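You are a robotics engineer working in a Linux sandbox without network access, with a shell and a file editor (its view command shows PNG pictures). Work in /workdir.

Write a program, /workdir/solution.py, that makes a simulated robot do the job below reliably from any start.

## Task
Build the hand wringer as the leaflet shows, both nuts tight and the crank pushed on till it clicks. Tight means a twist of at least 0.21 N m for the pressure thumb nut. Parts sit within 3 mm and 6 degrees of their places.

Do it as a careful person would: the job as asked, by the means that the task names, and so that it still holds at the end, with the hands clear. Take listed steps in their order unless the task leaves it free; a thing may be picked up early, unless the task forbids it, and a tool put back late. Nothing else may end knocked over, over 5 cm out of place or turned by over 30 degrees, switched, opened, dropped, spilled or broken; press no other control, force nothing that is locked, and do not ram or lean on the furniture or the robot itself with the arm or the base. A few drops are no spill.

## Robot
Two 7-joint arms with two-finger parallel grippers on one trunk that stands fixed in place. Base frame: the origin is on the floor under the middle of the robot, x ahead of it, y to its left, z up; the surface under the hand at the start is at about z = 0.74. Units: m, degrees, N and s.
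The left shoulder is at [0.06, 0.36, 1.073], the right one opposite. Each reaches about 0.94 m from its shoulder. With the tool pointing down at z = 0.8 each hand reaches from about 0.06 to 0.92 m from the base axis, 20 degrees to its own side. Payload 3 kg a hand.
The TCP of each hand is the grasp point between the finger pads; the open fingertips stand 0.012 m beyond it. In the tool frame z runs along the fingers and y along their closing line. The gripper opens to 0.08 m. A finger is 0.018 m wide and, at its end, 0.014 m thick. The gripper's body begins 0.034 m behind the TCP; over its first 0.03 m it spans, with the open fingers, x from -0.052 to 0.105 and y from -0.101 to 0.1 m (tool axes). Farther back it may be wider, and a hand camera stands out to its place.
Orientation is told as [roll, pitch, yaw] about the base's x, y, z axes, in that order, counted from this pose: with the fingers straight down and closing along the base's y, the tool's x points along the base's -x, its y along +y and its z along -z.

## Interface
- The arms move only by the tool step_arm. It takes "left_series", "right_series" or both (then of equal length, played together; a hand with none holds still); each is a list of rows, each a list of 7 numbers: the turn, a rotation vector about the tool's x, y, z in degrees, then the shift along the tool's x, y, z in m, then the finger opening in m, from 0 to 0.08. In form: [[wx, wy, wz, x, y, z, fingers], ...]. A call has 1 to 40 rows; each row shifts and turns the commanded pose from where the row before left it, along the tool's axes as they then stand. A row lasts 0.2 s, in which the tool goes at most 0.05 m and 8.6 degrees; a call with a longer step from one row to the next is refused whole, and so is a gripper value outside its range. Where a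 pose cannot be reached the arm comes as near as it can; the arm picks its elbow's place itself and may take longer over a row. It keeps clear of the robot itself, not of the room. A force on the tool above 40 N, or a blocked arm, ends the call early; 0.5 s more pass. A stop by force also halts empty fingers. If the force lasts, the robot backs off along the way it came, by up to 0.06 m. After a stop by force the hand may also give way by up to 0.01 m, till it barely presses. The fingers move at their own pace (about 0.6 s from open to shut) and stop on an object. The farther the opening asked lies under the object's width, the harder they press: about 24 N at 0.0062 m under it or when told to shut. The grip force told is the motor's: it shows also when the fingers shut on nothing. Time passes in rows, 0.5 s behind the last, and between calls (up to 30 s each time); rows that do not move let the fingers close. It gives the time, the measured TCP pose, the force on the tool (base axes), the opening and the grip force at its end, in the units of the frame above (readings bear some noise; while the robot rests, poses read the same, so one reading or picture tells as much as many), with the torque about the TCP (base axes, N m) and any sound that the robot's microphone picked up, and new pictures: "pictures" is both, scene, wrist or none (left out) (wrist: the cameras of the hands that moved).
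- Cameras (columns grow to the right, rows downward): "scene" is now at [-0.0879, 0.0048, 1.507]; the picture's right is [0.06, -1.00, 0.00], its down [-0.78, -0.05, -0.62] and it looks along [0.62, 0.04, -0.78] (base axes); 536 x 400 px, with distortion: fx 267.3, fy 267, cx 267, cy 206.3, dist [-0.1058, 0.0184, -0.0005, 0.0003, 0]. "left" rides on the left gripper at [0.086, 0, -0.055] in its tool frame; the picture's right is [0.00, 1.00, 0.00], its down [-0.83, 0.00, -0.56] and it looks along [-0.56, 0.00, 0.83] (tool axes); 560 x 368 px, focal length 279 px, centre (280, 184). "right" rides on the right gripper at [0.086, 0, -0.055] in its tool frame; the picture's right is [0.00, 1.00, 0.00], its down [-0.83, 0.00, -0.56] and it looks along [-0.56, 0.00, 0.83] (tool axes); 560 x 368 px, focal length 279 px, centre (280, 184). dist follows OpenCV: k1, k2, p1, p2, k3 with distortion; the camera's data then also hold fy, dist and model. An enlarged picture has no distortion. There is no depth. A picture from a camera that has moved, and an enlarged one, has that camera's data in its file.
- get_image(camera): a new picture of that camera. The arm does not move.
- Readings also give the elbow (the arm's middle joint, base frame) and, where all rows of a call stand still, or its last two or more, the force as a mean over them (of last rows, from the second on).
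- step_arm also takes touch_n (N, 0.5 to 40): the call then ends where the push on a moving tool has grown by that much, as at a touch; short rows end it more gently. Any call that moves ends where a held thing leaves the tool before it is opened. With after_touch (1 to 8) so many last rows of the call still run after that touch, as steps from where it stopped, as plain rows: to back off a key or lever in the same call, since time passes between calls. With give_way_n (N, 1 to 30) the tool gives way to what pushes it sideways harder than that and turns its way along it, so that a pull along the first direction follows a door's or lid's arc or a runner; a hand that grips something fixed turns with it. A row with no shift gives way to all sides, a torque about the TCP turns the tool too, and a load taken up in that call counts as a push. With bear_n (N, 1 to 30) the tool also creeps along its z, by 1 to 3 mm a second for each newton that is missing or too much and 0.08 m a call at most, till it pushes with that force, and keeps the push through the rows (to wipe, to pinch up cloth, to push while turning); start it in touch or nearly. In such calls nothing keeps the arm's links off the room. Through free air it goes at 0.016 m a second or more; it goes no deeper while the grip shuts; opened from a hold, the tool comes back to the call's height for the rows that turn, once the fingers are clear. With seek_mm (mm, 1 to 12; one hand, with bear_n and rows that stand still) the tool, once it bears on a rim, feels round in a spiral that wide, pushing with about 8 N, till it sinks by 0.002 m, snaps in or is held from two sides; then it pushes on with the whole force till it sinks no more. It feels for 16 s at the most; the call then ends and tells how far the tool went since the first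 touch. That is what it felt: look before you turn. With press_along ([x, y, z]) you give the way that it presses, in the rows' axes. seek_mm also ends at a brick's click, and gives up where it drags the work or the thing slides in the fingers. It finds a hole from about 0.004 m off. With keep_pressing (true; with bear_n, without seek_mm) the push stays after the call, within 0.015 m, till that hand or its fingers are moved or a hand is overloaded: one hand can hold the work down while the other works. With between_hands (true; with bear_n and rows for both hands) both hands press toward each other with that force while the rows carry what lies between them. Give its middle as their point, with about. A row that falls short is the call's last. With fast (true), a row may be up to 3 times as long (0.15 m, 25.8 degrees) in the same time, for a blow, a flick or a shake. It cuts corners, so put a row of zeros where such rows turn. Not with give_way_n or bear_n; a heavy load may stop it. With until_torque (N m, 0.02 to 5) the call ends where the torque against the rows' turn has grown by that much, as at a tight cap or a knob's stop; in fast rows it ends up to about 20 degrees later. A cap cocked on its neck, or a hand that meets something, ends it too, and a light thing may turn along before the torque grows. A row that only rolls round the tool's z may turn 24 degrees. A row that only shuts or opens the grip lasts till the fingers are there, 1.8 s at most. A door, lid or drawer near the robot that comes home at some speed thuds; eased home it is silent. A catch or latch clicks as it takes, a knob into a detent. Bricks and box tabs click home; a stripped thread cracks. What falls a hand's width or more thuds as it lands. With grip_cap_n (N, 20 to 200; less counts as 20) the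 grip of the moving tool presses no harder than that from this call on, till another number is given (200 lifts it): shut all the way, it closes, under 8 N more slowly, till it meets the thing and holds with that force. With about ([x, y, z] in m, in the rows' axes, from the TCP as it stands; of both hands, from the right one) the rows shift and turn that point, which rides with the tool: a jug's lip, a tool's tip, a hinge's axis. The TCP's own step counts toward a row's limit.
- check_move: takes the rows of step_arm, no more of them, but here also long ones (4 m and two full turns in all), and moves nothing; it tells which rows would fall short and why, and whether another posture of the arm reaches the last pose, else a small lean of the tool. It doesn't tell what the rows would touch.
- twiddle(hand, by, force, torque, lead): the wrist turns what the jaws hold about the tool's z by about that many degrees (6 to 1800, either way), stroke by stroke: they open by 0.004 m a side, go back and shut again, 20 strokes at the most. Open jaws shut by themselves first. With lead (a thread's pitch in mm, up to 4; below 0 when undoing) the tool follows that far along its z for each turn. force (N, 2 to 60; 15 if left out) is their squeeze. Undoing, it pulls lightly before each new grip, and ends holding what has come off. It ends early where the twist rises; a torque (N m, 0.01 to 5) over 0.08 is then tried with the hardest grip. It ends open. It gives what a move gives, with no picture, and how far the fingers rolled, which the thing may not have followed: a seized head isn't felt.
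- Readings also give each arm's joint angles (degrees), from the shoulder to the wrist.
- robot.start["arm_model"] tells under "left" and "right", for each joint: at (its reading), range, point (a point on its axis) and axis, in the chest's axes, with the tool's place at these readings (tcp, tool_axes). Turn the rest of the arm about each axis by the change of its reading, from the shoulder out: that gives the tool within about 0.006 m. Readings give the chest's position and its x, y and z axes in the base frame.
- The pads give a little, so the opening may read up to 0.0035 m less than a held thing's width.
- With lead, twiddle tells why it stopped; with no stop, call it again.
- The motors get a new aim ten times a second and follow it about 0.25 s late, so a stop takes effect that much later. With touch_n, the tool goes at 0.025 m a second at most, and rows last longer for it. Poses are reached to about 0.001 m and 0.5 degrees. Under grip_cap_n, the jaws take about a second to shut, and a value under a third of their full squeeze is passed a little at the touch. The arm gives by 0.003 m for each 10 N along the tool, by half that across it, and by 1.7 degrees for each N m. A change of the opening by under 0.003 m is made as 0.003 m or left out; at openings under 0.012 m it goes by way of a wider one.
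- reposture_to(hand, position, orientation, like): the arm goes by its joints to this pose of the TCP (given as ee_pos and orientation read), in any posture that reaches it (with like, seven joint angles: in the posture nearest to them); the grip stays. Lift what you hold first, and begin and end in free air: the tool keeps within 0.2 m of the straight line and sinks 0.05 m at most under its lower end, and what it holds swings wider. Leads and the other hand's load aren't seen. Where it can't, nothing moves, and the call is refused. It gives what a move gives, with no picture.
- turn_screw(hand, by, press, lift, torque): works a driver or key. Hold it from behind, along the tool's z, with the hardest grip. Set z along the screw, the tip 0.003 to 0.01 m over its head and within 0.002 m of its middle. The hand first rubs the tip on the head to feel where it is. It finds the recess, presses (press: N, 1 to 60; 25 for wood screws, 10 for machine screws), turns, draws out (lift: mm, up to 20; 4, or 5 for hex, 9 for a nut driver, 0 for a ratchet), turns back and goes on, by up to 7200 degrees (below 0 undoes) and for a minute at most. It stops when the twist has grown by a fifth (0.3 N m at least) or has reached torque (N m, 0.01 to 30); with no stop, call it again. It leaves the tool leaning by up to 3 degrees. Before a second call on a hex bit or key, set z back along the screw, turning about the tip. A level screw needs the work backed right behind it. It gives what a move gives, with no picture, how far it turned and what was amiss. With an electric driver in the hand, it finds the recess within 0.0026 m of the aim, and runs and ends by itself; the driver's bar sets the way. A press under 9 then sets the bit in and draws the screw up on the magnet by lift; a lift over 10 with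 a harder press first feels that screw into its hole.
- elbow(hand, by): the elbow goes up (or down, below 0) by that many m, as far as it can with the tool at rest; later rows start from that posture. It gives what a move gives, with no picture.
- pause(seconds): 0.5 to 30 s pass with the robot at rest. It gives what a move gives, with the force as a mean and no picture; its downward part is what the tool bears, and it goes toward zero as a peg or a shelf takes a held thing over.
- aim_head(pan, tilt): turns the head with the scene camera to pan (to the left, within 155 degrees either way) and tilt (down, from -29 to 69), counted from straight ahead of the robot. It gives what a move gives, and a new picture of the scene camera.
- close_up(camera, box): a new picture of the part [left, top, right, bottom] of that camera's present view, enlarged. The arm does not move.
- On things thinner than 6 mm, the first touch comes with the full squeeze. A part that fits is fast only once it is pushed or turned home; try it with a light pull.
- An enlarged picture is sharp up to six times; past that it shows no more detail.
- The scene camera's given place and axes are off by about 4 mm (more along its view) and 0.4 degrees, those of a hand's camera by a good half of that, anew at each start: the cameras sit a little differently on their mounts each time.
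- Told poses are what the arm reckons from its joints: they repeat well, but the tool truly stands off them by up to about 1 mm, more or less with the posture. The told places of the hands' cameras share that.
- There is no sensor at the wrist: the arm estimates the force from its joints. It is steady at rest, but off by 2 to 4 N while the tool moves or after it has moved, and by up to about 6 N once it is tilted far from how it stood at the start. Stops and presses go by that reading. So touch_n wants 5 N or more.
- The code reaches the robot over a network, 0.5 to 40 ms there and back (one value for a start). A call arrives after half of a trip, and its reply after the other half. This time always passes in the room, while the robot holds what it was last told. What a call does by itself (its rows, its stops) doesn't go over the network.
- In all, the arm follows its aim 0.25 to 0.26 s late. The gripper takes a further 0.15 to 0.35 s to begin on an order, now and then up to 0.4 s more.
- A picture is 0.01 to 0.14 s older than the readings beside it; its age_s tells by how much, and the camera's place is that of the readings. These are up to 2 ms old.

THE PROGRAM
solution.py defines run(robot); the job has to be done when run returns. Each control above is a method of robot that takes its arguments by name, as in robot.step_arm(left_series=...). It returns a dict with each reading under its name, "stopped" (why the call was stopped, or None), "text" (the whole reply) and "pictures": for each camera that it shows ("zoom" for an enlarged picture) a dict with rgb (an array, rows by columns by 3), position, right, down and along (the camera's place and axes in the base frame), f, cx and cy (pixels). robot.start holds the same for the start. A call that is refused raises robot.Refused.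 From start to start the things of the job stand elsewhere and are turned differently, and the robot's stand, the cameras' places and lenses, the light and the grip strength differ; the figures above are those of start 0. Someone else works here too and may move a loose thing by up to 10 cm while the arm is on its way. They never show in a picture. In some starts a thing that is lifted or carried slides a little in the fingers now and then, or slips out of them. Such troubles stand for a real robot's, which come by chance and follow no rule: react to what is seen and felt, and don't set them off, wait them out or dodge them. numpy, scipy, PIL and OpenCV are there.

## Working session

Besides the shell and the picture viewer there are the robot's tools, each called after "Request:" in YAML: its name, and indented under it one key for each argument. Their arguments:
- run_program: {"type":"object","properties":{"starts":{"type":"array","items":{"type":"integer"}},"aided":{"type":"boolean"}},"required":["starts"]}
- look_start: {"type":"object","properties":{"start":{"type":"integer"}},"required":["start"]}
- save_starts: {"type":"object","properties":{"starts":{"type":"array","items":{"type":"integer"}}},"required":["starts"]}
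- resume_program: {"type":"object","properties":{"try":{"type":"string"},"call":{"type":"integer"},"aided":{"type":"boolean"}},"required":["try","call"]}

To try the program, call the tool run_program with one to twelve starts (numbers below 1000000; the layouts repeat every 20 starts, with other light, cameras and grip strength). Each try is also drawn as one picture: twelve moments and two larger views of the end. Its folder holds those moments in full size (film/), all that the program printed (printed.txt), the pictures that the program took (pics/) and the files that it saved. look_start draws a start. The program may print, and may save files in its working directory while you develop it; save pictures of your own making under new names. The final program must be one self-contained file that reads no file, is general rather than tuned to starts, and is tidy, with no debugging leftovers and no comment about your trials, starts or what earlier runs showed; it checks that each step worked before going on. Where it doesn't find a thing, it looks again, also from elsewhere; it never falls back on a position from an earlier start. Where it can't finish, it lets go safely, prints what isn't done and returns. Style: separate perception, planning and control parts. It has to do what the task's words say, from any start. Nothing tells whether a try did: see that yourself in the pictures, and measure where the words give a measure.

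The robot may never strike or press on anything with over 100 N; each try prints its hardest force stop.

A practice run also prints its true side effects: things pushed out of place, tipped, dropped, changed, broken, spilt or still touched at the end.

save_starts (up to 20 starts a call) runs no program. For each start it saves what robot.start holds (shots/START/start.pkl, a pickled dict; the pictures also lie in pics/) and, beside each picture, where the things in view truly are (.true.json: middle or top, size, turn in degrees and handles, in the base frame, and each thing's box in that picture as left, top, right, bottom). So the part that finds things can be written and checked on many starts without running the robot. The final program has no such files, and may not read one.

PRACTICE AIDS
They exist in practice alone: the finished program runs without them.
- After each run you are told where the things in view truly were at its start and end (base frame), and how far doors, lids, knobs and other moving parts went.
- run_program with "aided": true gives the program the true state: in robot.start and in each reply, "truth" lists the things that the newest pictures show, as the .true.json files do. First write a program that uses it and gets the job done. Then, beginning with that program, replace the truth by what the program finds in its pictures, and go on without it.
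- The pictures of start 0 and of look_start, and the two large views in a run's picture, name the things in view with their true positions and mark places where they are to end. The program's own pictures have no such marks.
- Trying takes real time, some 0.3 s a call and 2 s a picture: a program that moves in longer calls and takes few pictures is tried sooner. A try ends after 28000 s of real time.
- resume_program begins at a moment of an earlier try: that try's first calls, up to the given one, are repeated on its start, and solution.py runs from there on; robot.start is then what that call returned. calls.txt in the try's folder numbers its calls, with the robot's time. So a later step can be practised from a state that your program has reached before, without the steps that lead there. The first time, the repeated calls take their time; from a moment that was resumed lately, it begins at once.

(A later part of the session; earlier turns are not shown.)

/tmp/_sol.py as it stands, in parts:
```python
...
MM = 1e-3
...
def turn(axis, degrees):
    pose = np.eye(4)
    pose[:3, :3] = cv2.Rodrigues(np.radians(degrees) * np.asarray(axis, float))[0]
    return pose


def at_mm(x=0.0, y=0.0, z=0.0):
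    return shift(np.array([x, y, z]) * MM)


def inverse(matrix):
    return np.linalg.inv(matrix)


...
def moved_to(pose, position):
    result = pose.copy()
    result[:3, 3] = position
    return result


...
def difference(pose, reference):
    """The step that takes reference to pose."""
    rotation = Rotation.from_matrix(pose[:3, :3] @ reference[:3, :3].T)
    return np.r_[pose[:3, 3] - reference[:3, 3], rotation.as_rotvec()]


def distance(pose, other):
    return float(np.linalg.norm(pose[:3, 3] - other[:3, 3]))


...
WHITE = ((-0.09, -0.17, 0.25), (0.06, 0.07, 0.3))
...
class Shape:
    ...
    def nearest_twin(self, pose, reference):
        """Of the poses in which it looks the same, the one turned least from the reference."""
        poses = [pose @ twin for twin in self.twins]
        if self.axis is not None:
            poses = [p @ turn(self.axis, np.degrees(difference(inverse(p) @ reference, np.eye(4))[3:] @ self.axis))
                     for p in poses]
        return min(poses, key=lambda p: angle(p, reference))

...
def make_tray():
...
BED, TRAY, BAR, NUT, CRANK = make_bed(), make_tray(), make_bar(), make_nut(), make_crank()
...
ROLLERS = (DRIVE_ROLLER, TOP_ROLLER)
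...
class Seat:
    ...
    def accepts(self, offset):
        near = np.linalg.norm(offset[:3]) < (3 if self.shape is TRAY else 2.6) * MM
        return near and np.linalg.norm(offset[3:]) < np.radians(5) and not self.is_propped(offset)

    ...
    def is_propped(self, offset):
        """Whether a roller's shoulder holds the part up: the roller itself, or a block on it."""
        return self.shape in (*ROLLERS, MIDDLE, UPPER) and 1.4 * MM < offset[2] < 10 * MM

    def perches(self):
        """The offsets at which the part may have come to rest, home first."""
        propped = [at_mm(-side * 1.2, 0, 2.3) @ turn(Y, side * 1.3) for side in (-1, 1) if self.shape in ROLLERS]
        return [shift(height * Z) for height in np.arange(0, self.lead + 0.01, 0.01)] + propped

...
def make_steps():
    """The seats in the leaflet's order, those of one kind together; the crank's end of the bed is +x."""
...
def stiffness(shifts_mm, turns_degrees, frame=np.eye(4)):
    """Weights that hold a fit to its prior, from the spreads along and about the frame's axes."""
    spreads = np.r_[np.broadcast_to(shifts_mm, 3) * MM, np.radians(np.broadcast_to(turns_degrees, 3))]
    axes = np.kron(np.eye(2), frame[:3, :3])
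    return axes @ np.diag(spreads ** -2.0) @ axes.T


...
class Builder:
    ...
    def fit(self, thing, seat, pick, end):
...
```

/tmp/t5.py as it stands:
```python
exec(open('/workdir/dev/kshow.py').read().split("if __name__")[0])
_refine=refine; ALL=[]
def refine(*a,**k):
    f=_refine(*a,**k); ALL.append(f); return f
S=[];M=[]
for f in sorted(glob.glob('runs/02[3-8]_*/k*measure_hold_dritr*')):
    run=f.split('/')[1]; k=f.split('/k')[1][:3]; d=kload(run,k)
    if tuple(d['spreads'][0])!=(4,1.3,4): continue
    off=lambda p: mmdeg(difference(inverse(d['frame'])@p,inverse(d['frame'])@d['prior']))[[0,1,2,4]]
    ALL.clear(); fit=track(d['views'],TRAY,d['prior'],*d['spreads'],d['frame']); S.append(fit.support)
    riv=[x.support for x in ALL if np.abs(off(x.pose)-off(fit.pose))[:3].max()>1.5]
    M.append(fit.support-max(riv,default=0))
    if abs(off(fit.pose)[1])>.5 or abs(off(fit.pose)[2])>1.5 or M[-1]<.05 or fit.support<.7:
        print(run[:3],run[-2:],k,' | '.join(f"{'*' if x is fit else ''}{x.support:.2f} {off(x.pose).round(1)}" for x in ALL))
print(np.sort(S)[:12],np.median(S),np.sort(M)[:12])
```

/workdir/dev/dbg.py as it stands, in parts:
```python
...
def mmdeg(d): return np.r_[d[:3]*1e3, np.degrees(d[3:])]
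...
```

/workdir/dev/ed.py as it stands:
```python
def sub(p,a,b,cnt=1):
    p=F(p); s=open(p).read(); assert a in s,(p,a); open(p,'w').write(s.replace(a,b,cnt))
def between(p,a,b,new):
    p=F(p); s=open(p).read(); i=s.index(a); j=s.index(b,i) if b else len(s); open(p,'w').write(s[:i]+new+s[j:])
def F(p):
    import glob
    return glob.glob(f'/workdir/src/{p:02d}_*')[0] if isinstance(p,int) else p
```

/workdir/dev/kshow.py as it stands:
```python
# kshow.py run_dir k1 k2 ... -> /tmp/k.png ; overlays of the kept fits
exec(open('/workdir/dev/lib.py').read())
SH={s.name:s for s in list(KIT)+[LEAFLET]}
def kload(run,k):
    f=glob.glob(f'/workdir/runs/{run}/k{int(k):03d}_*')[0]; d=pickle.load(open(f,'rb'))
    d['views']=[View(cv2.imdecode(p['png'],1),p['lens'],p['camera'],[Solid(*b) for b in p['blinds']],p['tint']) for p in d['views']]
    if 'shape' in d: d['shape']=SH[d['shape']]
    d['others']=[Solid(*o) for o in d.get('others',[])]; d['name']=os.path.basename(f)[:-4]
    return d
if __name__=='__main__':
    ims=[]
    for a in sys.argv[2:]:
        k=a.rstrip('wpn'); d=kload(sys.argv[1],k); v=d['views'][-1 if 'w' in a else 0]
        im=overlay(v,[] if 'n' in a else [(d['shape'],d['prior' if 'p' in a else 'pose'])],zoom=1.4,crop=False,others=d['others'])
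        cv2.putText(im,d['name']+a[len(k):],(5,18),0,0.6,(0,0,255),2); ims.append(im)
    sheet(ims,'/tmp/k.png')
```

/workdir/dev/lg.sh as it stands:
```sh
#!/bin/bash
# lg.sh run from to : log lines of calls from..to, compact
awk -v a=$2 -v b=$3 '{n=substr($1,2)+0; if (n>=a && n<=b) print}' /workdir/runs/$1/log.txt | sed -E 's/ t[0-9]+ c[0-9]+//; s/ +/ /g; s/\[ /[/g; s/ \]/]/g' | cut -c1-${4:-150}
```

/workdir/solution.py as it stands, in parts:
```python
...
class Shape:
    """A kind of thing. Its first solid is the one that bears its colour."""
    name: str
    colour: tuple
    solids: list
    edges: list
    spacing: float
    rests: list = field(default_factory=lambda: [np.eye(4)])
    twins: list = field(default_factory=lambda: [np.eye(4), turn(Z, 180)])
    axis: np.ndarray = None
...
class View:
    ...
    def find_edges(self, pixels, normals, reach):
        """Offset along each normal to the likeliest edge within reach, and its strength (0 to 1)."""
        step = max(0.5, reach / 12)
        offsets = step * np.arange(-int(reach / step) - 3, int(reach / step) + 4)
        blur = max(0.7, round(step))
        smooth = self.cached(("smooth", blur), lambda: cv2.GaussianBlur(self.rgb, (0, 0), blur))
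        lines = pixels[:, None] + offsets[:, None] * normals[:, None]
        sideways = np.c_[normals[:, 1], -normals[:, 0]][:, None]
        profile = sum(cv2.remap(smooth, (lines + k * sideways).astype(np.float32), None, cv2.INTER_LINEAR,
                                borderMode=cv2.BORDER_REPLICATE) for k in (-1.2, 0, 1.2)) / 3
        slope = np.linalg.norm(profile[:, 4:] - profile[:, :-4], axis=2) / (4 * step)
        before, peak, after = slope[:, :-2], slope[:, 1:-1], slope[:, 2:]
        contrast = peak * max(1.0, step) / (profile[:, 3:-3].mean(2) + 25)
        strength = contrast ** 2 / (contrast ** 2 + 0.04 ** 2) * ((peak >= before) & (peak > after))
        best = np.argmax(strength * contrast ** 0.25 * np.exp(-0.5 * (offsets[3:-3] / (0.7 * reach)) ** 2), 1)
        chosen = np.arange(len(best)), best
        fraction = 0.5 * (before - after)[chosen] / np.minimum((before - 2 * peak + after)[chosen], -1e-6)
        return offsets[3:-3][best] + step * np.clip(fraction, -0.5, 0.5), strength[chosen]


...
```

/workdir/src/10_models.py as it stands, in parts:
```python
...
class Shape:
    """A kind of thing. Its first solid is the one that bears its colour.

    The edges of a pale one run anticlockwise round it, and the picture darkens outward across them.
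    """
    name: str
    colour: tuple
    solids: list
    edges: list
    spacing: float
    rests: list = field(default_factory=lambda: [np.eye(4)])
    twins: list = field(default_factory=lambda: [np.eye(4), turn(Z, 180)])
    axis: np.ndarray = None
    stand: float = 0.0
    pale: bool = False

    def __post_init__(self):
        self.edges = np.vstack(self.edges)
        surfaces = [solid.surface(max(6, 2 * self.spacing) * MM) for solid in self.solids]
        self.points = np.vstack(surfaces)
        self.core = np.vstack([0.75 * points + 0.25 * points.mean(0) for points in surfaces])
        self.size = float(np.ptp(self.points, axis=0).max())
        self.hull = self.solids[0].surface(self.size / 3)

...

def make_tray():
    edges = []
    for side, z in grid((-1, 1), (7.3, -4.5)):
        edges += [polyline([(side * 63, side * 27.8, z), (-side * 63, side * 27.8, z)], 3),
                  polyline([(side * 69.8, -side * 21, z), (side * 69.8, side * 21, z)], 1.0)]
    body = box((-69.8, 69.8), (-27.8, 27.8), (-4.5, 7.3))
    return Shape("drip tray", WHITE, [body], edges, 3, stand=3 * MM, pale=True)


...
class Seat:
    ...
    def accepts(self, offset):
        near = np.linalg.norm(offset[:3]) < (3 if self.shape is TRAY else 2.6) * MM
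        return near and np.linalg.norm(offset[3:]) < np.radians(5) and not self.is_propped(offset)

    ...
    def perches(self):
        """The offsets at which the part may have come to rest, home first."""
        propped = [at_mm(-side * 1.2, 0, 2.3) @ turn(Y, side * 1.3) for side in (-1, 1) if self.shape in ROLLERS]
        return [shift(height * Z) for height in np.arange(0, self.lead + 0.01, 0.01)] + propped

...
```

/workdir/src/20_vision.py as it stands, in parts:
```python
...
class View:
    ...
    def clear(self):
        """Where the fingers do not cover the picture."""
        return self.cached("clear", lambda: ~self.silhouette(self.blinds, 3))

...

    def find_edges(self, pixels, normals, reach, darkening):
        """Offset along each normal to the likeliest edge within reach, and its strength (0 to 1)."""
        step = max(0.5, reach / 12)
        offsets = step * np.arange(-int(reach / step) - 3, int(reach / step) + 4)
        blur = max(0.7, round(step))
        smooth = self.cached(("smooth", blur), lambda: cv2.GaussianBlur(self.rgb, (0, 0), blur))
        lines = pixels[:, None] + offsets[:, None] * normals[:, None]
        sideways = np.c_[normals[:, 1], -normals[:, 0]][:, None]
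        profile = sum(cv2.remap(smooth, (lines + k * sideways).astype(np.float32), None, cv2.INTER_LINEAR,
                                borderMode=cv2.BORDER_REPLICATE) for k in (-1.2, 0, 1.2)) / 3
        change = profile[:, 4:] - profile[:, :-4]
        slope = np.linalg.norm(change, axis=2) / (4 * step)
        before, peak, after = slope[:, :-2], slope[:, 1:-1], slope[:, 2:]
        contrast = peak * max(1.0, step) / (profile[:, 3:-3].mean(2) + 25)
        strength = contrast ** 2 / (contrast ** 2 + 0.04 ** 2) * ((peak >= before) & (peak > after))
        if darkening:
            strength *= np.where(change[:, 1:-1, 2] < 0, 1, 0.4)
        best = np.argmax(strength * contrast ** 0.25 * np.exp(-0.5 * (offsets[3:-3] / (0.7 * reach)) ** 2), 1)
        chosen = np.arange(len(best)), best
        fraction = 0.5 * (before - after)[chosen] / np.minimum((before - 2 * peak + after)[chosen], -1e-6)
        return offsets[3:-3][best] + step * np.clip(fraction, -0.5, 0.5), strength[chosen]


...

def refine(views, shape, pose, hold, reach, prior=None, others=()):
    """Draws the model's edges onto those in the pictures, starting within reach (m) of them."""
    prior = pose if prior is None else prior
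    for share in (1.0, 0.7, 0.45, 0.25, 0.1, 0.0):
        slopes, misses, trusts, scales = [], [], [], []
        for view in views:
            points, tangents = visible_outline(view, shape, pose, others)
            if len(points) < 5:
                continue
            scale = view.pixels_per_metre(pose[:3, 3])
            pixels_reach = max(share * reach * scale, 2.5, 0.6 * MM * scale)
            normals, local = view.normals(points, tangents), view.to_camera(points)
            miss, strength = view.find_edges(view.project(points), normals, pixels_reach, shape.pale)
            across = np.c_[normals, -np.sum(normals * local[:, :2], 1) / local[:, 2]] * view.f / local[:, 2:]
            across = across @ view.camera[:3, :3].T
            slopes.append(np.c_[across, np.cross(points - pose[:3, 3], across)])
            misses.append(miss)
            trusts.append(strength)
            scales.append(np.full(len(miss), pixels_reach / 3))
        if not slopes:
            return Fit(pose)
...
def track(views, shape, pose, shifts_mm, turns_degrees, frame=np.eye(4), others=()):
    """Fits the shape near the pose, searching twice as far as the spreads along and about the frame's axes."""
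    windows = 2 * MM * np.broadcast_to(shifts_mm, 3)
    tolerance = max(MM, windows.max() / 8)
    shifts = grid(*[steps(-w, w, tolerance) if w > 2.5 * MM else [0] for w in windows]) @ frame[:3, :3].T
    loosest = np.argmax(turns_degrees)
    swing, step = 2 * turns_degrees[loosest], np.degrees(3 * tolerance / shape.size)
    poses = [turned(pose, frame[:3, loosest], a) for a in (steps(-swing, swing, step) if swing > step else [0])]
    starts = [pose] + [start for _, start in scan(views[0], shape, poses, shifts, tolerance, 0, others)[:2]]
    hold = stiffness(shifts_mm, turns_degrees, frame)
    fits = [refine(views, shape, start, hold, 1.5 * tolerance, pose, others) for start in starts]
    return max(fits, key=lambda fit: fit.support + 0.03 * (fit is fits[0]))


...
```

```bash
cd /workdir; cat > /tmp/e2.py <<'E'
exec(open('/workdir/dev/ed.py').read())
sub(20,'''        change = profile[:, 4:] - profile[:, :-4]
        slope = np.linalg.norm(change, axis=2) / (4 * step)
''','''        slope = np.linalg.norm(profile[:, 4:] - profile[:, :-4], axis=2) / (4 * step)
''')
sub(20,'''        if darkening:
            strength *= np.where(change[:, 1:-1, 2] < 0, 1, 0.4)
''','''        if paling:
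            whiteness = profile.min(2) - KK * np.ptp(profile, axis=2)
            strength *= np.where(whiteness[:, 5:-1] < whiteness[:, 1:-5], 1, 0.4)
''')
sub(20,'reach, darkening','reach, paling')
E
python /tmp/e2.py; for k in 1 2.5; do (sed "2i KK=$k" /tmp/t5.py > /tmp/t5_$k.py; timeout 280 python /tmp/t5_$k.py > /tmp/o$k.txt 2>&1) & done; wait; cat /tmp/o1.txt; echo; cat /tmp/o2.5.txt
```

```text
023 59 038 *0.72 [-0.2 -0.5  1.9  0.2] | 0.62 [-0.6  0.3  4.3  0. ] | 0.63 [-0.6  0.4  4.7  0.4]
025 61 035 *0.56 [-0.1 -0.1  0.5 -0.1] | 0.55 [-0.6 -0.2  4.8 -4.7] | 0.53 [-0.6 -0.4  4.2 -3.9]
025 70 038 0.07 [-1.1  0.5 -0.2  0.3] | *0.57 [-3.   0.2  0.8  4.2] | 0.22 [-6.8  3.2  6.7 -3.3]
025 70 048 *0.65 [-0.1  0.4  0.5 -0.4] | 0.53 [-0.6 -0.2  4.  -3.5] | 0.51 [-1.2 -0.3  6.4 -0.9]
025 70 050 *0.92 [-1.4  0.   3.2 -3.2] | 0.92 [-1.4  0.   3.2 -3.2] | 0.88 [-1.5 -0.2  4.1 -1.9]
025 71 038 *0.69 [0.1 0.1 0.2 0.3] | 0.58 [-0.3  1.   2.8  0.5] | 0.54 [-0.   0.4  1.  -2.5]
027 79 040 *0.65 [ 0.1 -0.4  1.4 -0.1] | 0.66 [ 0.1 -0.2  1.8 -0.7] | 0.66 [ 0.1 -0.2  1.8 -0.7]
027 81 042 *0.70 [-0.4 -0.5  1.7 -0.4] | 0.61 [-0.8  0.5  4.5 -0. ] | 0.66 [-0.5 -0.1  2.9 -1.7]
028 85 044 0.62 [-0.7  0.6  1.5 -2.2] | *0.71 [-1.6  1.   7.6 -2.6] | 0.71 [-1.5  1.   7.5 -2.7]
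028 90 040 *0.63 [ 0.1  0.3  0.6 -1.3] | 0.47 [-0.7 -0.4  5.6 -1.1] | 0.49 [-0.1 -0.   3.5 -4.4]
028 91 047 0.37 [ 0.5  0.3  2.2 -3.2] | 0.62 [-1.8  0.9  6.4 -2.5] | *0.62 [-1.8  0.9  6.4 -2.5]
028 91 049 0.79 [ 0.1  0.1 -0.1 -0.7] | 0.97 [ 0.6 -1.  -3.4 -0.9] | *0.97 [ 0.6 -1.  -3.5 -0.9]
028 92 036 *0.76 [ 0.1  0.7 -0.   0.6] | 0.70 [-0.1  1.   3.1  5. ] | 0.69 [-0.1  1.   3.   5. ]
028 92 040 *0.73 [ 0.2  0.5  0.1 -0. ] | 0.67 [-0.2  1.   4.3  5. ] | 0.75 [0.1 0.7 0.5 0.5]
028 92 041 *0.73 [ 0.2 -0.6  1.1 -0.2] | 0.64 [-0.3  0.4  4.2 -0. ] | 0.64 [-0.3  0.4  4.2 -0. ]
[0.56 0.57 0.62 0.63 0.65 0.65 0.69 0.7  0.71 0.71 0.71 0.72] 0.9132514673595535 [0.01 0.06 0.07 0.07 0.08 0.08 0.08 0.09 0.09 0.09 0.09 0.11]

023 55 041 *0.68 [ 0.  -0.2 -0.1 -0.3] | 0.68 [ 0.  -0.2 -0.1 -0.3] | 0.68 [ 0.  -0.2 -0.1 -0.3]
023 59 038 *0.70 [ 0.1  0.1  0.2 -0.4] | 0.65 [-0.6  0.3  4.6  0.4] | 0.65 [-0.6  0.3  4.7  0.4]
025 61 034 *0.70 [-0.5  0.2 -0.4 -0.6] | 0.41 [-2.9  0.2 -1.1 -0.6] | 0.41 [-2.9  0.2 -1.1 -0.6]
025 61 035 *0.58 [-0.  -0.1  0.4 -0.2] | 0.33 [-1.   0.1  6.1 -2.5] | 0.36 [-0.6 -0.4  4.3 -3.9]
025 70 038 0.04 [-0.5  0.   1.1 -0.5] | *0.57 [-3.2 -0.1  1.6  4.2] | 0.25 [-7.   3.2  7.7 -2.9]
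025 70 048 *0.62 [-0.1 -0.  -0.7 -0.8] | 0.43 [-0.8 -0.2  3.9 -3.6] | 0.42 [-1.2 -0.3  6.4 -0.9]
025 70 050 0.81 [ 0.2  0.   3.7 -3.2] | *0.86 [-1.4  0.   3.2 -3.2] | 0.83 [-1.6 -0.2  4.1 -2. ]
025 72 037 *0.70 [-0.2  0.1 -0.3  0.1] | 0.54 [-1.3  0.   6.8 -1.2] | 0.58 [-0.6 -0.2  3.7 -4.3]
027 79 040 *0.64 [ 0.2  0.  -0.  -0.1] | 0.62 [ 0.2  0.1  0.1 -0.3] | 0.64 [ 0.2  0.1  0.  -0.3]
028 85 040 *0.70 [ 0.5  0.2 -0.1  0.1] | 0.47 [ 0.  -1.   4.7  4.7] | 0.59 [-2.1  0.1 -0.7  0.2]
028 85 044 *0.83 [-1.  -0.1  3.6 -2.5] | 0.72 [-1.4  1.   7.1 -3.3] | 0.72 [-1.4  1.1  7.1 -3.2]
028 90 040 *0.54 [ 0.2  0.4  0.2 -0.3] | 0.41 [-0.6 -0.4  5.6 -1.1] | 0.48 [-0.5 -0.6  4.9 -2.8]
028 91 047 0.43 [ 0.4  0.3  2.2 -3.2] | *0.62 [-1.5  1.4  4.8 -3. ] | 0.61 [-1.6  1.2  5.4 -3.8]
028 91 049 0.80 [ 0.1  0.1 -0.1 -0.7] | 0.97 [ 0.6 -1.  -3.4 -0.9] | *0.97 [ 0.6 -1.  -3.5 -0.9]
028 92 036 *0.79 [ 0.2  0.8 -1.  -0.6] | 0.70 [-0.   1.1  2.8  5. ] | 0.70 [-0.   1.1  2.8  5. ]
028 92 040 *0.76 [ 0.2  0.5  0.  -0.1] | 0.67 [-0.2  1.   4.3  5. ] | 0.76 [0.1 0.7 0.4 0.4]
[0.54 0.57 0.58 0.62 0.62 0.64 0.68 0.7  0.7  0.7  0.7  0.74] 0.8998558929162949 [0.05 0.05 0.06 0.08 0.09 0.09 0.09 0.1  0.11 0.11 0.11 0.12]
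```

```bash
cd /workdir; sed -i 's/whiteness\[:, 1:-5\], 1, 0.4)/whiteness[:, 1:-5], 1, WW)/' src/20_vision.py; cat > /tmp/t6.py <<'E'
import sys; KK,WW=map(float,sys.argv[1:3])
exec(open('/workdir/dev/kshow.py').read().split("if __name__")[0])
_refine=refine; ALL=[]
def refine(*a,**k):
    f=_refine(*a,**k); ALL.append(f); return f
S={0:[],1:[]};M={0:[],1:[]}
for f in sorted(glob.glob('runs/02[3-8]_*/k*measure_hold_dritr*')):
    run=f.split('/')[1]; k=f.split('/k')[1][:3]; d=kload(run,k)
    if tuple(d['spreads'][0])!=(4,1.3,4): continue
    last=int(bool(glob.glob(f'runs/{run}/k{int(k)+3:03d}_seated_dritr*')))
    off=lambda p: mmdeg(difference(inverse(d['frame'])@p,inverse(d['frame'])@d['prior']))[[0,1,2,4]]
    ALL.clear(); fit=track(d['views'],TRAY,d['prior'],*d['spreads'],d['frame']); S[last].append(fit.support)
    riv=[x.support for x in ALL if np.abs(off(x.pose)-off(fit.pose))[:3].max()>1.5]
    M[last].append(fit.support-max(riv,default=0))
    if abs(off(fit.pose)[1])>.5 or abs(off(fit.pose)[2])>1.5 or M[last][-1]<.03+.05*last or fit.support<.65:
        print('LAST'*last,run[:3],run[-2:],k,' | '.join(f"{'*' if x is fit else ''}{x.support:.2f} {off(x.pose).round(1)}" for x in ALL))
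for l in S: print(l,len(S[l]),np.sort(S[l])[:8],round(np.median(S[l]),2),np.sort(M[l])[:8])
E
python /tmp/t6.py 1 1 > /tmp/a.txt & python /tmp/t6.py 1.5 0.7 > /tmp/b.txt; wait;  python /tmp/t6.py 0 0.7 > /tmp/c.txt & python /tmp/t6.py 2.5 0.65 > /tmp/d.txt; wait; tail -2 /tmp/a.txt; grep LAST /tmp/a.txt; for x in b c d; do echo; cat /tmp/$x.txt; done
```

```text
0 81 [0.58 0.76 0.78 0.79 0.8  0.82 0.83 0.83] 0.93 [-0.02 -0.02 -0.02 -0.02 -0.   -0.    0.01  0.01]
1 36 [0.89 0.9  0.92 0.93 0.93 0.93 0.93 0.93] 0.98 [0.03 0.04 0.04 0.06 0.1  0.13 0.23 0.35]
LAST 025 62 041 *0.95 [-0.2 -0.1 -0.4 -0.2] | 0.90 [-0.7 -1.2  2.9 -0.5] | 0.90 [-0.7 -1.2  2.9 -0.5]
LAST 025 70 050 0.58 [-0.9  0.2  0.6  1.3] | *0.93 [-1.4  0.   3.2 -3.2] | 0.89 [-1.5 -0.2  4.1 -1.9]
LAST 028 86 045 0.84 [ 0.3 -0.   0.  -0.6] | 0.90 [-1.  -1.2  3.4 -0.8] | *0.90 [-1.  -1.2  3.5 -0.8]
LAST 028 91 049 0.94 [ 0.1  0.1 -0.1 -0.7] | 0.98 [ 0.6 -1.  -3.5 -0.9] | *0.98 [ 0.6 -1.  -3.4 -0.9]
LAST 028 92 043 *0.89 [ 0.2  0.1 -1.1 -0.9] | 0.77 [-0.  -0.2  3.   5.6] | 0.86 [ 0.   0.7  0.5 -2.4]

 023 63 035 0.75 [ 0.   0.   0.1 -0. ] | 0.76 [-0.1 -0.3  0.9 -1. ] | *0.80 [-0.2 -0.5  1.5 -0. ]
 025 70 038 0.12 [-1.   0.6 -0.3  0.3] | *0.57 [-3.3 -0.   2.   4.2] | 0.38 [-7.   3.2  7.5 -2.9]
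LAST 025 70 050 *0.92 [-1.4  0.   3.2 -3.2] | 0.92 [-1.4  0.   3.2 -3.2] | 0.88 [-1.5 -0.2  4.1 -1.9]
 028 85 044 0.66 [-0.7  0.7  1.3 -1.9] | 0.78 [-1.7  1.1  8.  -2.2] | *0.78 [-1.6  1.1  8.  -2.2]
LAST 028 86 045 *0.83 [ 0.3 -0.   0.  -0.6] | 0.82 [-1.  -1.2  3.5 -0.7] | 0.81 [-1.  -1.2  3.5 -0.8]
 028 90 040 *0.63 [ 0.4  0.1 -1.  -0.8] | 0.61 [-0.6 -0.4  5.6 -1.1] | 0.61 [-0.7 -0.3  5.9 -1.7]
 028 91 047 0.47 [ 0.5  0.3  2.2 -3.2] | *0.71 [-1.5  1.3  4.7 -3.2] | 0.69 [-1.6  1.2  5.3 -4. ]
LAST 028 91 049 0.87 [ 0.1  0.1 -0.1 -0.7] | 0.97 [ 0.6 -1.  -3.4 -0.9] | *0.97 [ 0.6 -1.  -3.5 -0.9]
 028 92 036 *0.82 [ 0.3  0.8 -1.  -0.6] | 0.71 [-0.   1.   2.9  5. ] | 0.71 [-0.1  1.   3.1  5.1]
 028 92 040 *0.77 [ 0.2  0.5 -0.  -0.1] | 0.70 [-0.2  0.9  4.1  5. ] | 0.77 [0.1 0.6 0.3 0.3]
LAST 028 92 043 *0.89 [ 0.2  0.1 -1.1 -0.9] | 0.75 [-0.1 -0.2  3.1  5.6] | 0.82 [ 0.   0.6  0.4 -2.4]
0 81 [0.57 0.63 0.67 0.71 0.73 0.73 0.74 0.75] 0.92 [0.02 0.04 0.04 0.05 0.05 0.05 0.06 0.06]
1 36 [0.83 0.89 0.91 0.92 0.92 0.92 0.92 0.92] 0.97 [0.01 0.06 0.11 0.12 0.13 0.16 0.28 0.92]

 023 63 035 0.73 [ 0.   0.   0.1 -0. ] | 0.75 [-0.1 -0.3  0.9 -1.1] | *0.79 [-0.2 -0.5  1.5 -0.1]
 025 70 038 0.11 [-1.   0.6 -0.3  0.3] | *0.58 [-3.1  0.3  1.2  4.2] | 0.36 [-7.   3.2  7.5 -2.9]
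LAST 025 70 050 0.83 [-1.4  0.1  3.1 -2.8] | *0.93 [-1.4  0.   3.2 -3.2] | 0.89 [-1.5 -0.2  4.1 -1.9]
 025 71 038 *0.74 [0.1 0.1 0.2 0.3] | 0.72 [-0.3  1.   2.8  0.5] | 0.73 [-0.4  1.   2.8  0.5]
 027 76 038 *0.78 [-0.2 -0.1  0.7 -0.4] | 0.64 [ 0.   0.3  3.2 -4.5] | 0.76 [-0.5  1.3  4.1 -0.4]
 028 85 044 0.66 [-0.7  0.7  1.3 -2. ] | 0.78 [-1.7  1.1  8.  -2.2] | *0.78 [-1.6  1.1  7.9 -2.2]
LAST 028 86 045 *0.84 [ 0.3 -0.   0.  -0.6] | 0.83 [-1.  -1.2  3.5 -0.7] | 0.82 [-1.  -1.2  3.4 -0.8]
 028 90 040 *0.62 [ 0.4  0.1 -1.  -0.8] | 0.61 [-0.6 -0.4  5.6 -1.1] | 0.61 [-0.7 -0.3  5.9 -1.7]
 028 91 047 0.46 [ 0.5  0.3  2.2 -3.2] | *0.70 [-1.6  1.4  4.7 -3.2] | 0.69 [-1.6  1.2  5.2 -4. ]
LAST 028 91 049 0.86 [ 0.1  0.1 -0.1 -0.8] | 0.97 [ 0.6 -1.  -3.4 -0.9] | *0.97 [ 0.6 -1.  -3.5 -0.9]
 028 92 036 *0.80 [ 0.2  0.8 -1.  -0.6] | 0.71 [-0.1  1.   3.   5. ] | 0.71 [-0.1  1.   3.   5. ]
 028 92 041 *0.72 [ 0.5 -0.  -0.6 -0.7] | 0.69 [ 0.   1.   2.2 -0.7] | 0.68 [ 0.   1.   2.1 -0.9]
LAST 028 92 043 *0.89 [ 0.2  0.1 -1.1 -0.9] | 0.75 [-0.1 -0.3  3.1  5.6] | 0.82 [ 0.   0.6  0.4 -2.4]
0 81 [0.58 0.62 0.68 0.7  0.7  0.7  0.72 0.72] 0.92 [0.01 0.01 0.02 0.03 0.04 0.04 0.05 0.05]
1 36 [0.84 0.89 0.91 0.92 0.92 0.92 0.92 0.93] 0.97 [0.01 0.06 0.11 0.12 0.13 0.16 0.28 0.92]

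 025 70 038 0.12 [-1.   0.6 -0.3  0.3] | *0.57 [-3.2 -0.   1.9  4.2] | 0.36 [-7.   3.2  7.7 -2.8]
LAST 025 70 050 0.85 [ 0.1  0.1  3.7 -3.2] | *0.89 [-1.4  0.   3.2 -3.2] | 0.86 [-1.5 -0.2  4.1 -1.9]
 028 85 044 *0.85 [-1.  -0.1  3.7 -2.4] | 0.77 [-1.6  1.2  7.8 -2.3] | 0.77 [-1.6  1.1  7.8 -2.3]
LAST 028 86 045 *0.82 [ 0.3 -0.   0.  -0.6] | 0.80 [-1.  -1.2  3.4 -0.8] | 0.80 [-1.  -1.2  3.5 -0.8]
 028 90 040 *0.60 [ 0.4  0.1 -1.  -0.8] | 0.56 [-0.6 -0.4  5.6 -1.1] | 0.56 [-0.7 -0.3  5.9 -1.7]
 028 91 047 0.49 [ 0.5  0.3  2.2 -3.2] | *0.72 [-1.5  1.4  4.8 -3.2] | 0.72 [-1.5  1.4  4.8 -3.2]
LAST 028 91 049 0.85 [ 0.1  0.1 -0.1 -0.7] | 0.97 [ 0.6 -1.  -3.4 -0.9] | *0.97 [ 0.6 -1.  -3.5 -0.9]
 028 92 036 *0.83 [ 0.3  0.8 -1.  -0.6] | 0.71 [-0.1  1.   2.9  5. ] | 0.71 [-0.   1.   2.8  5. ]
 028 92 040 *0.78 [ 0.2  0.5 -0.  -0.1] | 0.70 [-0.2  0.9  4.2  5. ] | 0.78 [0.1 0.6 0.3 0.3]
LAST 028 92 043 *0.88 [ 0.2  0.1 -1.1 -0.9] | 0.74 [-0.1 -0.2  3.   5.6] | 0.81 [ 0.   0.6  0.4 -2.4]
0 81 [0.57 0.6  0.69 0.69 0.7  0.72 0.76 0.77] 0.89 [0.04 0.05 0.06 0.06 0.06 0.07 0.08 0.08]
1 36 [0.81 0.82 0.88 0.88 0.89 0.9  0.91 0.91] 0.97 [0.02 0.04 0.07 0.12 0.14 0.14 0.16 0.28]
```

```bash
cd /workdir; cat > /tmp/e3.py <<'E'
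exec(open('/workdir/dev/ed.py').read())
sub(20,'KK * np.ptp','2.5 * np.ptp'); sub(20,'1, WW)','1, 0.6)')
sub(20,'''        """Offset along each normal to the likeliest edge within reach, and its strength (0 to 1)."""''',
'''        """Offset along each normal to the likeliest edge within reach, and its strength (0 to 1).

        Round a white thing, an edge across which the picture grows whiter counts less.
        """''')
sub(20,'reach, paling','reach, white'); sub(20,'if paling:','if white:'); sub(20,'shape.pale)','shape.colour is WHITE)')
sub(10,'''    """A kind of thing. Its first solid is the one that bears its colour.

    The edges of a pale one run anticlockwise round it, and the picture darkens outward across them.
    """''','''    """A kind of thing. Its first solid is the one that bears its colour."""''')
sub(10,'''    pale: bool = False
''','')
sub(10,', pale=True','')
sub(10,'''def make_tray():
''','''def make_tray():
    """The tray; its edges run anticlockwise, so that their normals in a picture point outward."""
''')
sub(10,'''        return near and np.linalg.norm(offset[3:]) < np.radians(5) and not self.is_propped(offset)''',
'''        on_a_rib = self.shape is TRAY and np.any(np.abs(offset[3:5]) > np.radians([1.8, 0.5]))
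        return near and np.linalg.norm(offset[3:]) < np.radians(5) and not (on_a_rib or self.is_propped(offset))''')
sub(10,'''        propped = [at_mm(-side * 1.2, 0, 2.3) @ turn(Y, side * 1.3) for side in (-1, 1) if self.shape in ROLLERS]
''','''        sides = (-1, 1) if self.shape in (*ROLLERS, TRAY) else ()
        propped = [at_mm(-side * 1.2, 0, 2.3) @ turn(Y, side * 1.3) for side in sides]
''')
E
python /tmp/e3.py; diff -r /tmp/src_before_pol src
cat > /tmp/t7.py <<'E'
exec(open('/workdir/dev/kshow.py').read().split("if __name__")[0])
seat=make_steps()[1][0]; R=[]
for f in sorted(glob.glob('runs/02[3-8]_*/k*seated_dritr*')):
    run=f.split('/')[1]; k=f.split('/k')[1][:3]; d=kload(run,k); bed=d['bed']
    ideal=TRAY.nearest_twin(d['prior'],d['pose']); frame=moved_to(bed,ideal[:3,3])
    fits=[track(d['views'],TRAY,frame@p@inverse(frame)@ideal,(1.2,1.2,3),(1,1,1),bed,d['others']) for p in seat.perches()]
    fit=max(fits,key=lambda fit: fit.support+0.08*(fit is fits[0]))
    o=difference(inverse(bed)@fit.pose,inverse(bed)@ideal)
    if seat.accepts(o): R.append(np.r_[fit.support,mmdeg(o)])
    else: print(run,k,np.array([x.support for x in fits]),mmdeg(o))
R=np.array(R); print(len(R),R.min(0),R.max(0))
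E
cat > /tmp/t8.py <<'E'
exec(open('/workdir/dev/kshow.py').read().split("if __name__")[0])
import copy
OLD=copy.copy(TRAY); OLD.colour=tuple(list(WHITE))
for kind in('confirm','recognise'):
  R=[]
  for f in sorted(glob.glob(f'runs/02[3-8]_*/k*{kind}_dritr*')):
    run=f.split('/')[1]; k=f.split('/k')[1][:3]; d=kload(run,k)
    if d['shape'] is not TRAY: continue
    fs=[refine(d['views'],s,d['pose'],stiffness(2,2),1.5*MM,None,d['others']) for s in(OLD,TRAY)]
    R.append([x.support for x in fs]+[distance(fs[0].pose,fs[1].pose)*1e3])
    if R[-1][0]-R[-1][1]>.1 or R[-1][2]>1: print(kind,run,k,np.array(R[-1]))
  R=np.array(R); print(kind,len(R),np.median(R,0))
E
python /tmp/t7.py & python /tmp/t8.py > /tmp/a.txt; wait; cat /tmp/a.txt; grep -n "^SURE\|CLEAR" src/30_finding.py | head; grep -n "^def recognise" -A40 src/30_finding.py;  grep -n "^def quality\|^def judge\|^def rate" -A20 src/30_finding.py
```

```text
diff -r /tmp/src_before_pol/10_models.py src/10_models.py
171a172
>     """The tray; its edges run anticlockwise, so that their normals in a picture point outward."""
173,177c174,178
<     for side in (-1, 1):
<         for inset, z in ((0.2, 7.3), (0.2, -4.5)):
<             edges += [polyline([(-63, side * (28 - inset), z), (63, side * (28 - inset), z)], 3),
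<                       polyline([(side * (70 - inset), -21, z), (side * (70 - inset), 21, z)], 1.0)]
<     return Shape("drip tray", WHITE, [box((-69.8, 69.8), (-27.8, 27.8), (-4.5, 7.3))], edges, 3, stand=3 * MM)
---
>     for side, z in grid((-1, 1), (7.3, -4.5)):
>         edges += [polyline([(side * 63, side * 27.8, z), (-side * 63, side * 27.8, z)], 3),
>                   polyline([(side * 69.8, -side * 21, z), (side * 69.8, side * 21, z)], 1.0)]
>     body = box((-69.8, 69.8), (-27.8, 27.8), (-4.5, 7.3))
>     return Shape("drip tray", WHITE, [body], edges, 3, stand=3 * MM)
277c278,279
<         return near and np.linalg.norm(offset[3:]) < np.radians(5) and not self.is_propped(offset)
---
>         on_a_rib = self.shape is TRAY and np.any(np.abs(offset[3:5]) > np.radians([1.8, 0.5]))
>         return near and np.linalg.norm(offset[3:]) < np.radians(5) and not (on_a_rib or self.is_propped(offset))
291c293,294
<         propped = [at_mm(-side * 1.2, 0, 2.3) @ turn(Y, side * 1.3) for side in (-1, 1) if self.shape in ROLLERS]
---
>         sides = (-1, 1) if self.shape in (*ROLLERS, TRAY) else ()
>         propped = [at_mm(-side * 1.2, 0, 2.3) @ turn(Y, side * 1.3) for side in sides]
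diff -r /tmp/src_before_pol/20_vision.py src/20_vision.py
127,128c127,131
<     def find_edges(self, pixels, normals, reach):
<         """Offset along each normal to the likeliest edge within reach, and its strength (0 to 1)."""
---
>     def find_edges(self, pixels, normals, reach, white):
>         """Offset along each normal to the likeliest edge within reach, and its strength (0 to 1).
> 
>         Round a white thing, an edge across which the picture grows whiter counts less.
>         """
140a144,146
>         if white:
>             whiteness = profile.min(2) - 2.5 * np.ptp(profile, axis=2)
>             strength *= np.where(whiteness[:, 5:-1] < whiteness[:, 1:-5], 1, 0.6)
237c243
<             miss, strength = view.find_edges(view.project(points), normals, pixels_reach)
---
>             miss, strength = view.find_edges(view.project(points), normals, pixels_reach, shape.colour is WHITE)
028_start86 048 [0.67 0.42 0.77 0.33] [ 1.4   0.51  1.78 -0.39 -1.58  0.41]
36 [ 0.68 -1.2  -1.16 -0.94 -0.52 -0.19 -0.43] [0.93 1.25 0.84 0.55 0.43 0.18 0.58]
confirm 025_start61 033 [0.99 0.78 0.01]
confirm 028_start85 039 [0.97 0.84 0.02]
confirm 028_start86 038 [0.94 0.82 0.05]
confirm 028_start86 041 [0.98 0.86 0.  ]
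confirm 54 [0.96 0.93 0.  ]
recognise 023_start63 032 [0.93 0.8  0.13]
recognise 025_start61 032 [0.96 0.81 0.03]
recognise 028_start86 036 [0.78 0.66 0.38]
recognise 028_start86 040 [0.94 0.76 0.13]
recognise 57 [0.92 0.89 0.01]
3:SURE, CLEAR, PLAUSIBLE = 0.95, 0.74, 0.6
244:def recognise(views, thing, ground, others):
245-    """What close pictures show where the thing is thought to be; blocks may have been mistaken for each other."""
246-    def consider(matches):
247-        candidates = [settled(views, match, ground, others) for match in matches]
248-        found.extend(candidate for candidate in candidates if not sinks_into(candidate, others))
249-
250-    def best():
251-        return max(found, key=lambda candidate: candidate.quality + 0.05 * (candidate.shape is thing.shape))
252-
253-    found, view, aim = [replace(thing, quality=0.0)], views[-1], thing.pose[:3, 3]
254-    consider([replace(thing, pose=track(views, thing.shape, thing.pose, (5, 5, 1), (1, 1, 4), others=others).pose)])
255-    for shape in BLOCKS if thing.shape in BLOCKS else [thing.shape]:
256-        if shape is thing.shape or best().quality < SURE + 0.15:
257-            consider(match_on(ground, view, shape, aim, 0.018, others)[:3])
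258-    for spot in landing(aim, view.eye, ground, others), aim:
259-        if best().quality < SURE - 0.05:
260-            consider(match_at(view, thing.shape, spot, 0.015 + 0.1 * thing.shape.size, spot[2] - 0.013, 3, others))
261-    return best()
262-
263-
264-class Scene:
265-    """What is known of the table and the things on it."""
266-
267-    def __init__(self):
268-        self.things, self.ground, self.bed = [], None, None
269-        self.candidates = []  # all sightings of the last survey
270-        self.mistakes = []  # sightings that a closer look did not bear out
271-        self.lost = []  # things that have to be looked for, as they were last seen
272-        self.bumps = []  # tool poses that the hand was stopped on its way to
273-
274-    def loose(self, shape):
275-        return [thing for thing in self.things if thing.shape is shape and not thing.fixed]
276-
277-    def besides(self, *things):
278-        return [thing for thing in self.things if thing not in things]
279-
280-    def cover(self, thing):
281-        """The solids of the other things that stand near enough to hide it."""
282-        return solids_of(other for other in self.besides(thing) if other.shape is not LEAFLET
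283-                         and distance(other.pose, thing.pose) < 0.15 + (other.shape.size + thing.shape.size) / 2)
284-
116:def rated(view, shape, fit, others=()):
117-    """The fit as a thing, with a quality that counts edges, colour and the usual way of lying."""
118-    colour, upright = colour_agreement(view, shape, fit.pose, others), shape.tumbles(fit.pose) == 0
119-    return Thing(shape, fit.pose, fit.support + 0.3 * colour + 0.03 * upright)
120-
121-
122-def cross_checked(views, thing, ground, others):
123-    """The thing fitted to all the pictures that show it, with its mean quality in them."""
124-    shape = thing.shape
125-    showing = [view for view in views if share_in_view(view, shape, thing.pose, others) > 0.7]
126-    if not showing:
127-        return replace(thing, quality=0.7 * thing.quality)
128-    leans = 1 if shape.size > 0.1 else 5
129-    pose = refine(showing, shape, thing.pose, stiffness((8, 8, 2), (leans, leans, 10)), 5 * MM).pose
130-    each = [max(rated(view, shape, refine([view], shape, start, stiffness(2, 1), 4 * MM)).quality
131-                for start in (pose, thing.pose)) for view in showing]
132-    return Thing(shape, ground.put_down(shape, pose, showing[0].eye), float(np.mean(each)))
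133-
134-
135-def match_at(view, shape, spot, window, level, leans=0, others=()):
136-    """Matches of the shape in a window round the spot, lying on the level or leaning by some steps; best first."""
```

```bash
cd /workdir; cat > /tmp/e4.py <<'E'
exec(open('/workdir/dev/ed.py').read())
sub(20,'def refine(views, shape, pose, hold, reach, prior=None, others=()):','def refine(views, shape, pose, hold, reach, prior=None, others=(), white=False):')
sub(20,'pixels_reach, shape.colour is WHITE)','pixels_reach, white)')
sub(20,'1.5 * tolerance, pose, others) for start','1.5 * tolerance, pose, others, shape is TRAY) for start')
E
python /tmp/e4.py; python /tmp/t7.py; awk 'length>120' src/*.py; cat dev/mkresume.py | cut -c1-260; ls runs/028_start86/state0*| head; sed -n 205,216p runs/028_start86/calls.txt | cut -c1-120
```

```text
028_start86 048 [0.67 0.42 0.77 0.33] [ 1.4   0.51  1.78 -0.39 -1.58  0.41]
36 [ 0.68 -1.2  -1.16 -0.94 -0.52 -0.19 -0.43] [0.93 1.25 0.84 0.55 0.43 0.18 0.58]
# mkresume.py run_dir call -> dev/resume.py (append to the debug build; resume_program at that call)
import sys, pickle, zlib, base64, numpy as np
s = pickle.load(open(f'/workdir/runs/{sys.argv[1]}/state{int(sys.argv[2]):04d}.pkl', 'rb'))
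st = pickle.load(open('/workdir/shots/0/start.pkl', 'rb'))
s['start'] = {k: v for k, v in st.items() if k in ('arm_model', 'left_joint angles', 'right_joint angles')}
blob = base64.b85encode(zlib.compress(pickle.dumps(s), 9)).decode()
open('/workdir/dev/resume.py', 'w').write(f'''
import base64, zlib
_S = pickle.loads(zlib.decompress(base64.b85decode({blob!r})))
_CALLS[0] = {int(sys.argv[2])}
def _arms_init(self, robot):
    self.robot, self.reading, self.sounds = robot, dict(robot.start), ""
    robot.start = {{**robot.start, **_S['start']}}
    self.opening, self.mount, self.tint = _S['opening'], _S['mount'], _S['tint']
Arms.__init__ = _arms_init
def _build(self):
    shapes = {{s.name: s for s in [*KIT, LEAFLET]}}; sc = self.scene
    sc.things = [Thing(shapes[n], p, q, f) for n, p, q, f in _S['things']]
    sc.bed = next(t for t in sc.things if t.shape is BED)
    sc.ground = Ground.__new__(Ground); sc.ground.table = _S['ground'][0]; sc.ground.bare = _S['ground'][1].astype(np.float32); sc.ground.boards = [Solid(*b) for b in _S['ground'][2]]
    for seat, i, t in zip(self.seats, _S['parts'], _S['tight']):
        seat.part = None if i is None else sc.things[i]
        if t: self.fast.add(seat)
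    for step in self.steps:
        if not all(map(self.is_done, step)): self.complete(step)
Builder.build = _build
''')
print(len(blob))
runs/028_start86/state0048.pkl
runs/028_start86/state0084.pkl
runs/028_start86/state0122.pkl
runs/028_start86/state0135.pkl
runs/028_start86/state0156.pkl
runs/028_start86/state0178.pkl
runs/028_start86/state0210.pkl
runs/028_start86/state0257.pkl
runs/028_start86/state0288.pkl
runs/028_start86/state0320.pkl
205 282.7 s step_arm
206 282.8 s check_move
207 286.9 s step_arm
208 288.2 s step_arm
209 289.0 s step_arm
210 289.0 s close_up
211 289.5 s check_move
212 292.8 s step_arm
213 293.6 s step_arm
214 293.6 s close_up
215 294.4 s check_move
216 296.0 s step_arm
```

```bash
cd /workdir; grep -n "MISS\|TROUBLE" runs/028_start84/log.txt | cut -c1-140; dev/lg.sh 028_start84 405 470 170 | head -90
```

```text
33:[81 t110 c28] MISS lowbl depth 128.6 lead 129
39:[87 t117 c29] MISS lowbl depth 129.0 lead 129
50:[106 t141 c32] TROUBLE in advance : a rubber buffer was taken for a lower bearing block
240:[417 t545 c76] MISS rubbu depth 37.1 lead 37
247:[424 t555 c77] MISS rubbu depth 21.7 lead 37
254:[431 t565 c77] MISS rubbu depth 22.1 lead 37
260:[437 t571 c78] MISS rubbu depth 38.5 lead 37
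266:[443 t577 c78] MISS rubbu depth 38.2 lead 37
272:[449 t584 c79] MISS rubbu depth 37.8 lead 37
278:[455 t590 c79] MISS rubbu depth 38.0 lead 37
284:[461 t597 c79] MISS rubbu depth 38.2 lead 37
290:[467 t603 c80] MISS rubbu depth 38.4 lead 37
296:[473 t609 c80] MISS rubbu depth 38.3 lead 37
297:[474 t610 c80] TROUBLE in advance : the rubber buffer does not go into its place
[405] creep free [0.01 0.27 0.31 -0.13 0.18 0.01] F [1. 1.4 2.1] w 0.038
[406] grip force 32.4 w 0.0167
[409] k107 measure_hold rubbu s=0.87 n=143 [-1.18 0.41 0.54 -0.12 -0.19 0.02]
[409] held [-0.28 0.4 -0.06 -0.12 -0.03 0.02]
[412] k108 measure_hold rubbu s=0.83 n=143 [-1.09 0.02 0.88 -0.05 -0.51 -0.02]
[412] held [-0.22 0.41 0.1 -0.17 -0.08 0.]
[412] k109 find_bed bedbe s=0.84 n=285 [-0.18 -0.03 -0.57 0.09 -0.07 0.07]
[415] k110 measure_hold rubbu s=0.84 n=143 [-1.1 0.02 0.67 -0.06 -0.54 0.01]
[415] held [-0.22 0.42 0.09 -0.23 -0.1 0.01]
[415] k111 find_bed bedbe s=0.85 n=238 [0.15 0.12 -0.9 0.11 -0.03 0.]
[417] creep TOUCH [-0.24 -0.16 21.09 0.32 -0.34 -0.26] F [-0.2 0.3 -0.9] w 0.0167
[417] feed rubbu 21.1 to 16.0 at 37.1 off [0.08 0.25 -0. -0.47 0.03 -0.25]
[417] MISS rubbu depth 37.1 lead 37
[421] k112 measure_hold rubbu s=0.84 n=143 [-1.18 0.03 0.7 -0.02 -0.57 -0.03]
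[421] held [-0.24 0.43 0.08 -0.25 -0.1 -0.02]
[421] k113 find_bed bedbe s=0.84 n=231 [-0.17 0.14 -0.81 0.12 -0.04 -0.1]
[423] creep TOUCH [-0.24 0.16 5.92 -0.18 0.15 -0.13] F [-0.5 0.9 0.4] w 0.0167
[424] creep TOUCH [-0. -0.11 5.72 0. 0. 0.] F [-0.3 0.6 0.] w 0.0167
[424] feed rubbu 5.7 to 16.0 at 21.7 off [0.22 0.11 0. 0.23 0.01 -0.13]
[424] MISS rubbu depth 21.7 lead 37
[428] k114 measure_hold rubbu s=0.84 n=143 [-1.1 0.01 1.79 0.01 -0.52 0.09]
[428] held [0.01 0.42 0.98 -0.23 -0.16 0.07]
[428] k115 find_bed bedbe s=0.81 n=230 [-0.04 -0.33 -0.69 0.11 -0.02 -0.03]
[430] creep TOUCH [0.42 -0.34 6.21 -0.06 0.02 -0.19] F [0.1 -0.1 3.4] w 0.0167
[431] creep TOUCH [-0.2 0.09 6.11 0.29 -0.42 0.] F [0.2 1.3 -2.4] w 0.0167
[431] feed rubbu 6.1 to 16.0 at 22.1 off [-0.32 1.62 0. -0.44 0.13 -0.19]
[431] MISS rubbu depth 22.1 lead 37
[435] k116 measure_hold rubbu s=0.85 n=143 [-1.34 0.04 0.87 -0.04 -0.43 -0.01]
[435] held [0.01 0.45 0.96 -0.28 -0.15 0.06]
[435] k117 find_bed bedbe s=0.83 n=232 [-0.01 0.04 -0.93 0.14 -0.03 0.12]
[437] creep TOUCH [0.1 -0.28 22.48 0.14 0.14 0.1] F [1.4 0.9 1.7] w 0.0167
[437] feed rubbu 22.5 to 16.0 at 38.5 off [-0.23 -1.51 -0. -0.01 -0.2 0.1]
[437] MISS rubbu depth 38.5 lead 37
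[441] k118 measure_hold rubbu s=0.85 n=143 [-1.4 0.01 0.96 -0.01 -0.37 0.03]
[441] held [-0.01 0.44 1. -0.28 -0.14 0.09]
[441] k119 find_bed bedbe s=0.84 n=230 [-0.07 -0.17 -0.68 0.07 -0.05 0.01]
[443] creep TOUCH [0.12 0.45 22.19 -0.22 0.17 0.17] F [0. 1.8 0.9] w 0.0167
[443] feed rubbu 22.2 to 16.0 at 38.2 off [1.83 0.46 -0. 0.28 0.03 0.17]
[443] MISS rubbu depth 38.2 lead 37
[447] k120 measure_hold rubbu s=0.85 n=143 [-1.26 0. 0.83 0.03 -0.4 0.01]
[447] held [0.03 0.43 0.97 -0.26 -0.14 0.1]
[447] k121 find_bed bedbe s=0.82 n=231 [0.34 0.25 -0.89 0.11 -0.09 -0.13]
[449] creep TOUCH [-0.56 -0.2 21.81 0.15 0.34 0.19] F [-1.1 -2. 2.6] w 0.0167
[449] feed rubbu 21.8 to 16.0 at 37.8 off [-1.32 -0.43 -0. 0.13 -0.35 0.19]
[449] MISS rubbu depth 37.8 lead 37
[453] k122 measure_hold rubbu s=0.83 n=143 [-1.39 0.04 0.9 -0.01 -0.43 -0.02]
[453] held [0. 0.46 0.98 -0.27 -0.15 0.08]
[453] k123 find_bed bedbe s=0.82 n=224 [-0.34 0.13 -0.79 0.13 -0.02 0.01]
[455] creep TOUCH [0.64 -0.73 22.02 0.16 -0.29 0.21] F [0.3 0. 1.] w 0.0167
[455] feed rubbu 22.0 to 16.0 at 38.0 off [-2.54 0.95 0. -0.31 0.1 0.21]
[455] MISS rubbu depth 38.0 lead 37
[459] k124 measure_hold rubbu s=0.85 n=143 [-1.38 -0.01 0.9 0.01 -0.46 0.02]
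[459] held [0. 0.43 0.97 -0.26 -0.15 0.1]
[459] k125 find_bed bedbe s=0.83 n=233 [0.09 0.05 -1.03 0.16 -0.06 0.13]
[461] creep TOUCH [-0.01 0.01 22.18 0.21 -0.48 0.06] F [0.9 1.3 0.7] w 0.0167
[461] feed rubbu 22.2 to 16.0 at 38.2 off [1.64 -0.96 0. -0.48 0.2 0.06]
[461] MISS rubbu depth 38.2 lead 37
[465] k126 measure_hold rubbu s=0.85 n=143 [-1.32 0.01 0.88 0.04 -0.42 0.01]
[465] held [0.02 0.43 0.96 -0.22 -0.15 0.11]
[465] k127 find_bed bedbe s=0.84 n=234 [-0.09 -0.12 -0.81 0.12 -0.03 -0.01]
[467] creep TOUCH [-0.25 -0.46 22.35 0.18 0.32 -0.05] F [-0.1 1.3 -0.1] w 0.0167
[467] feed rubbu 22.4 to 16.0 at 38.4 off [-0.11 3.67 -0. 0.09 -0.36 -0.05]
[467] MISS rubbu depth 38.4 lead 37
```

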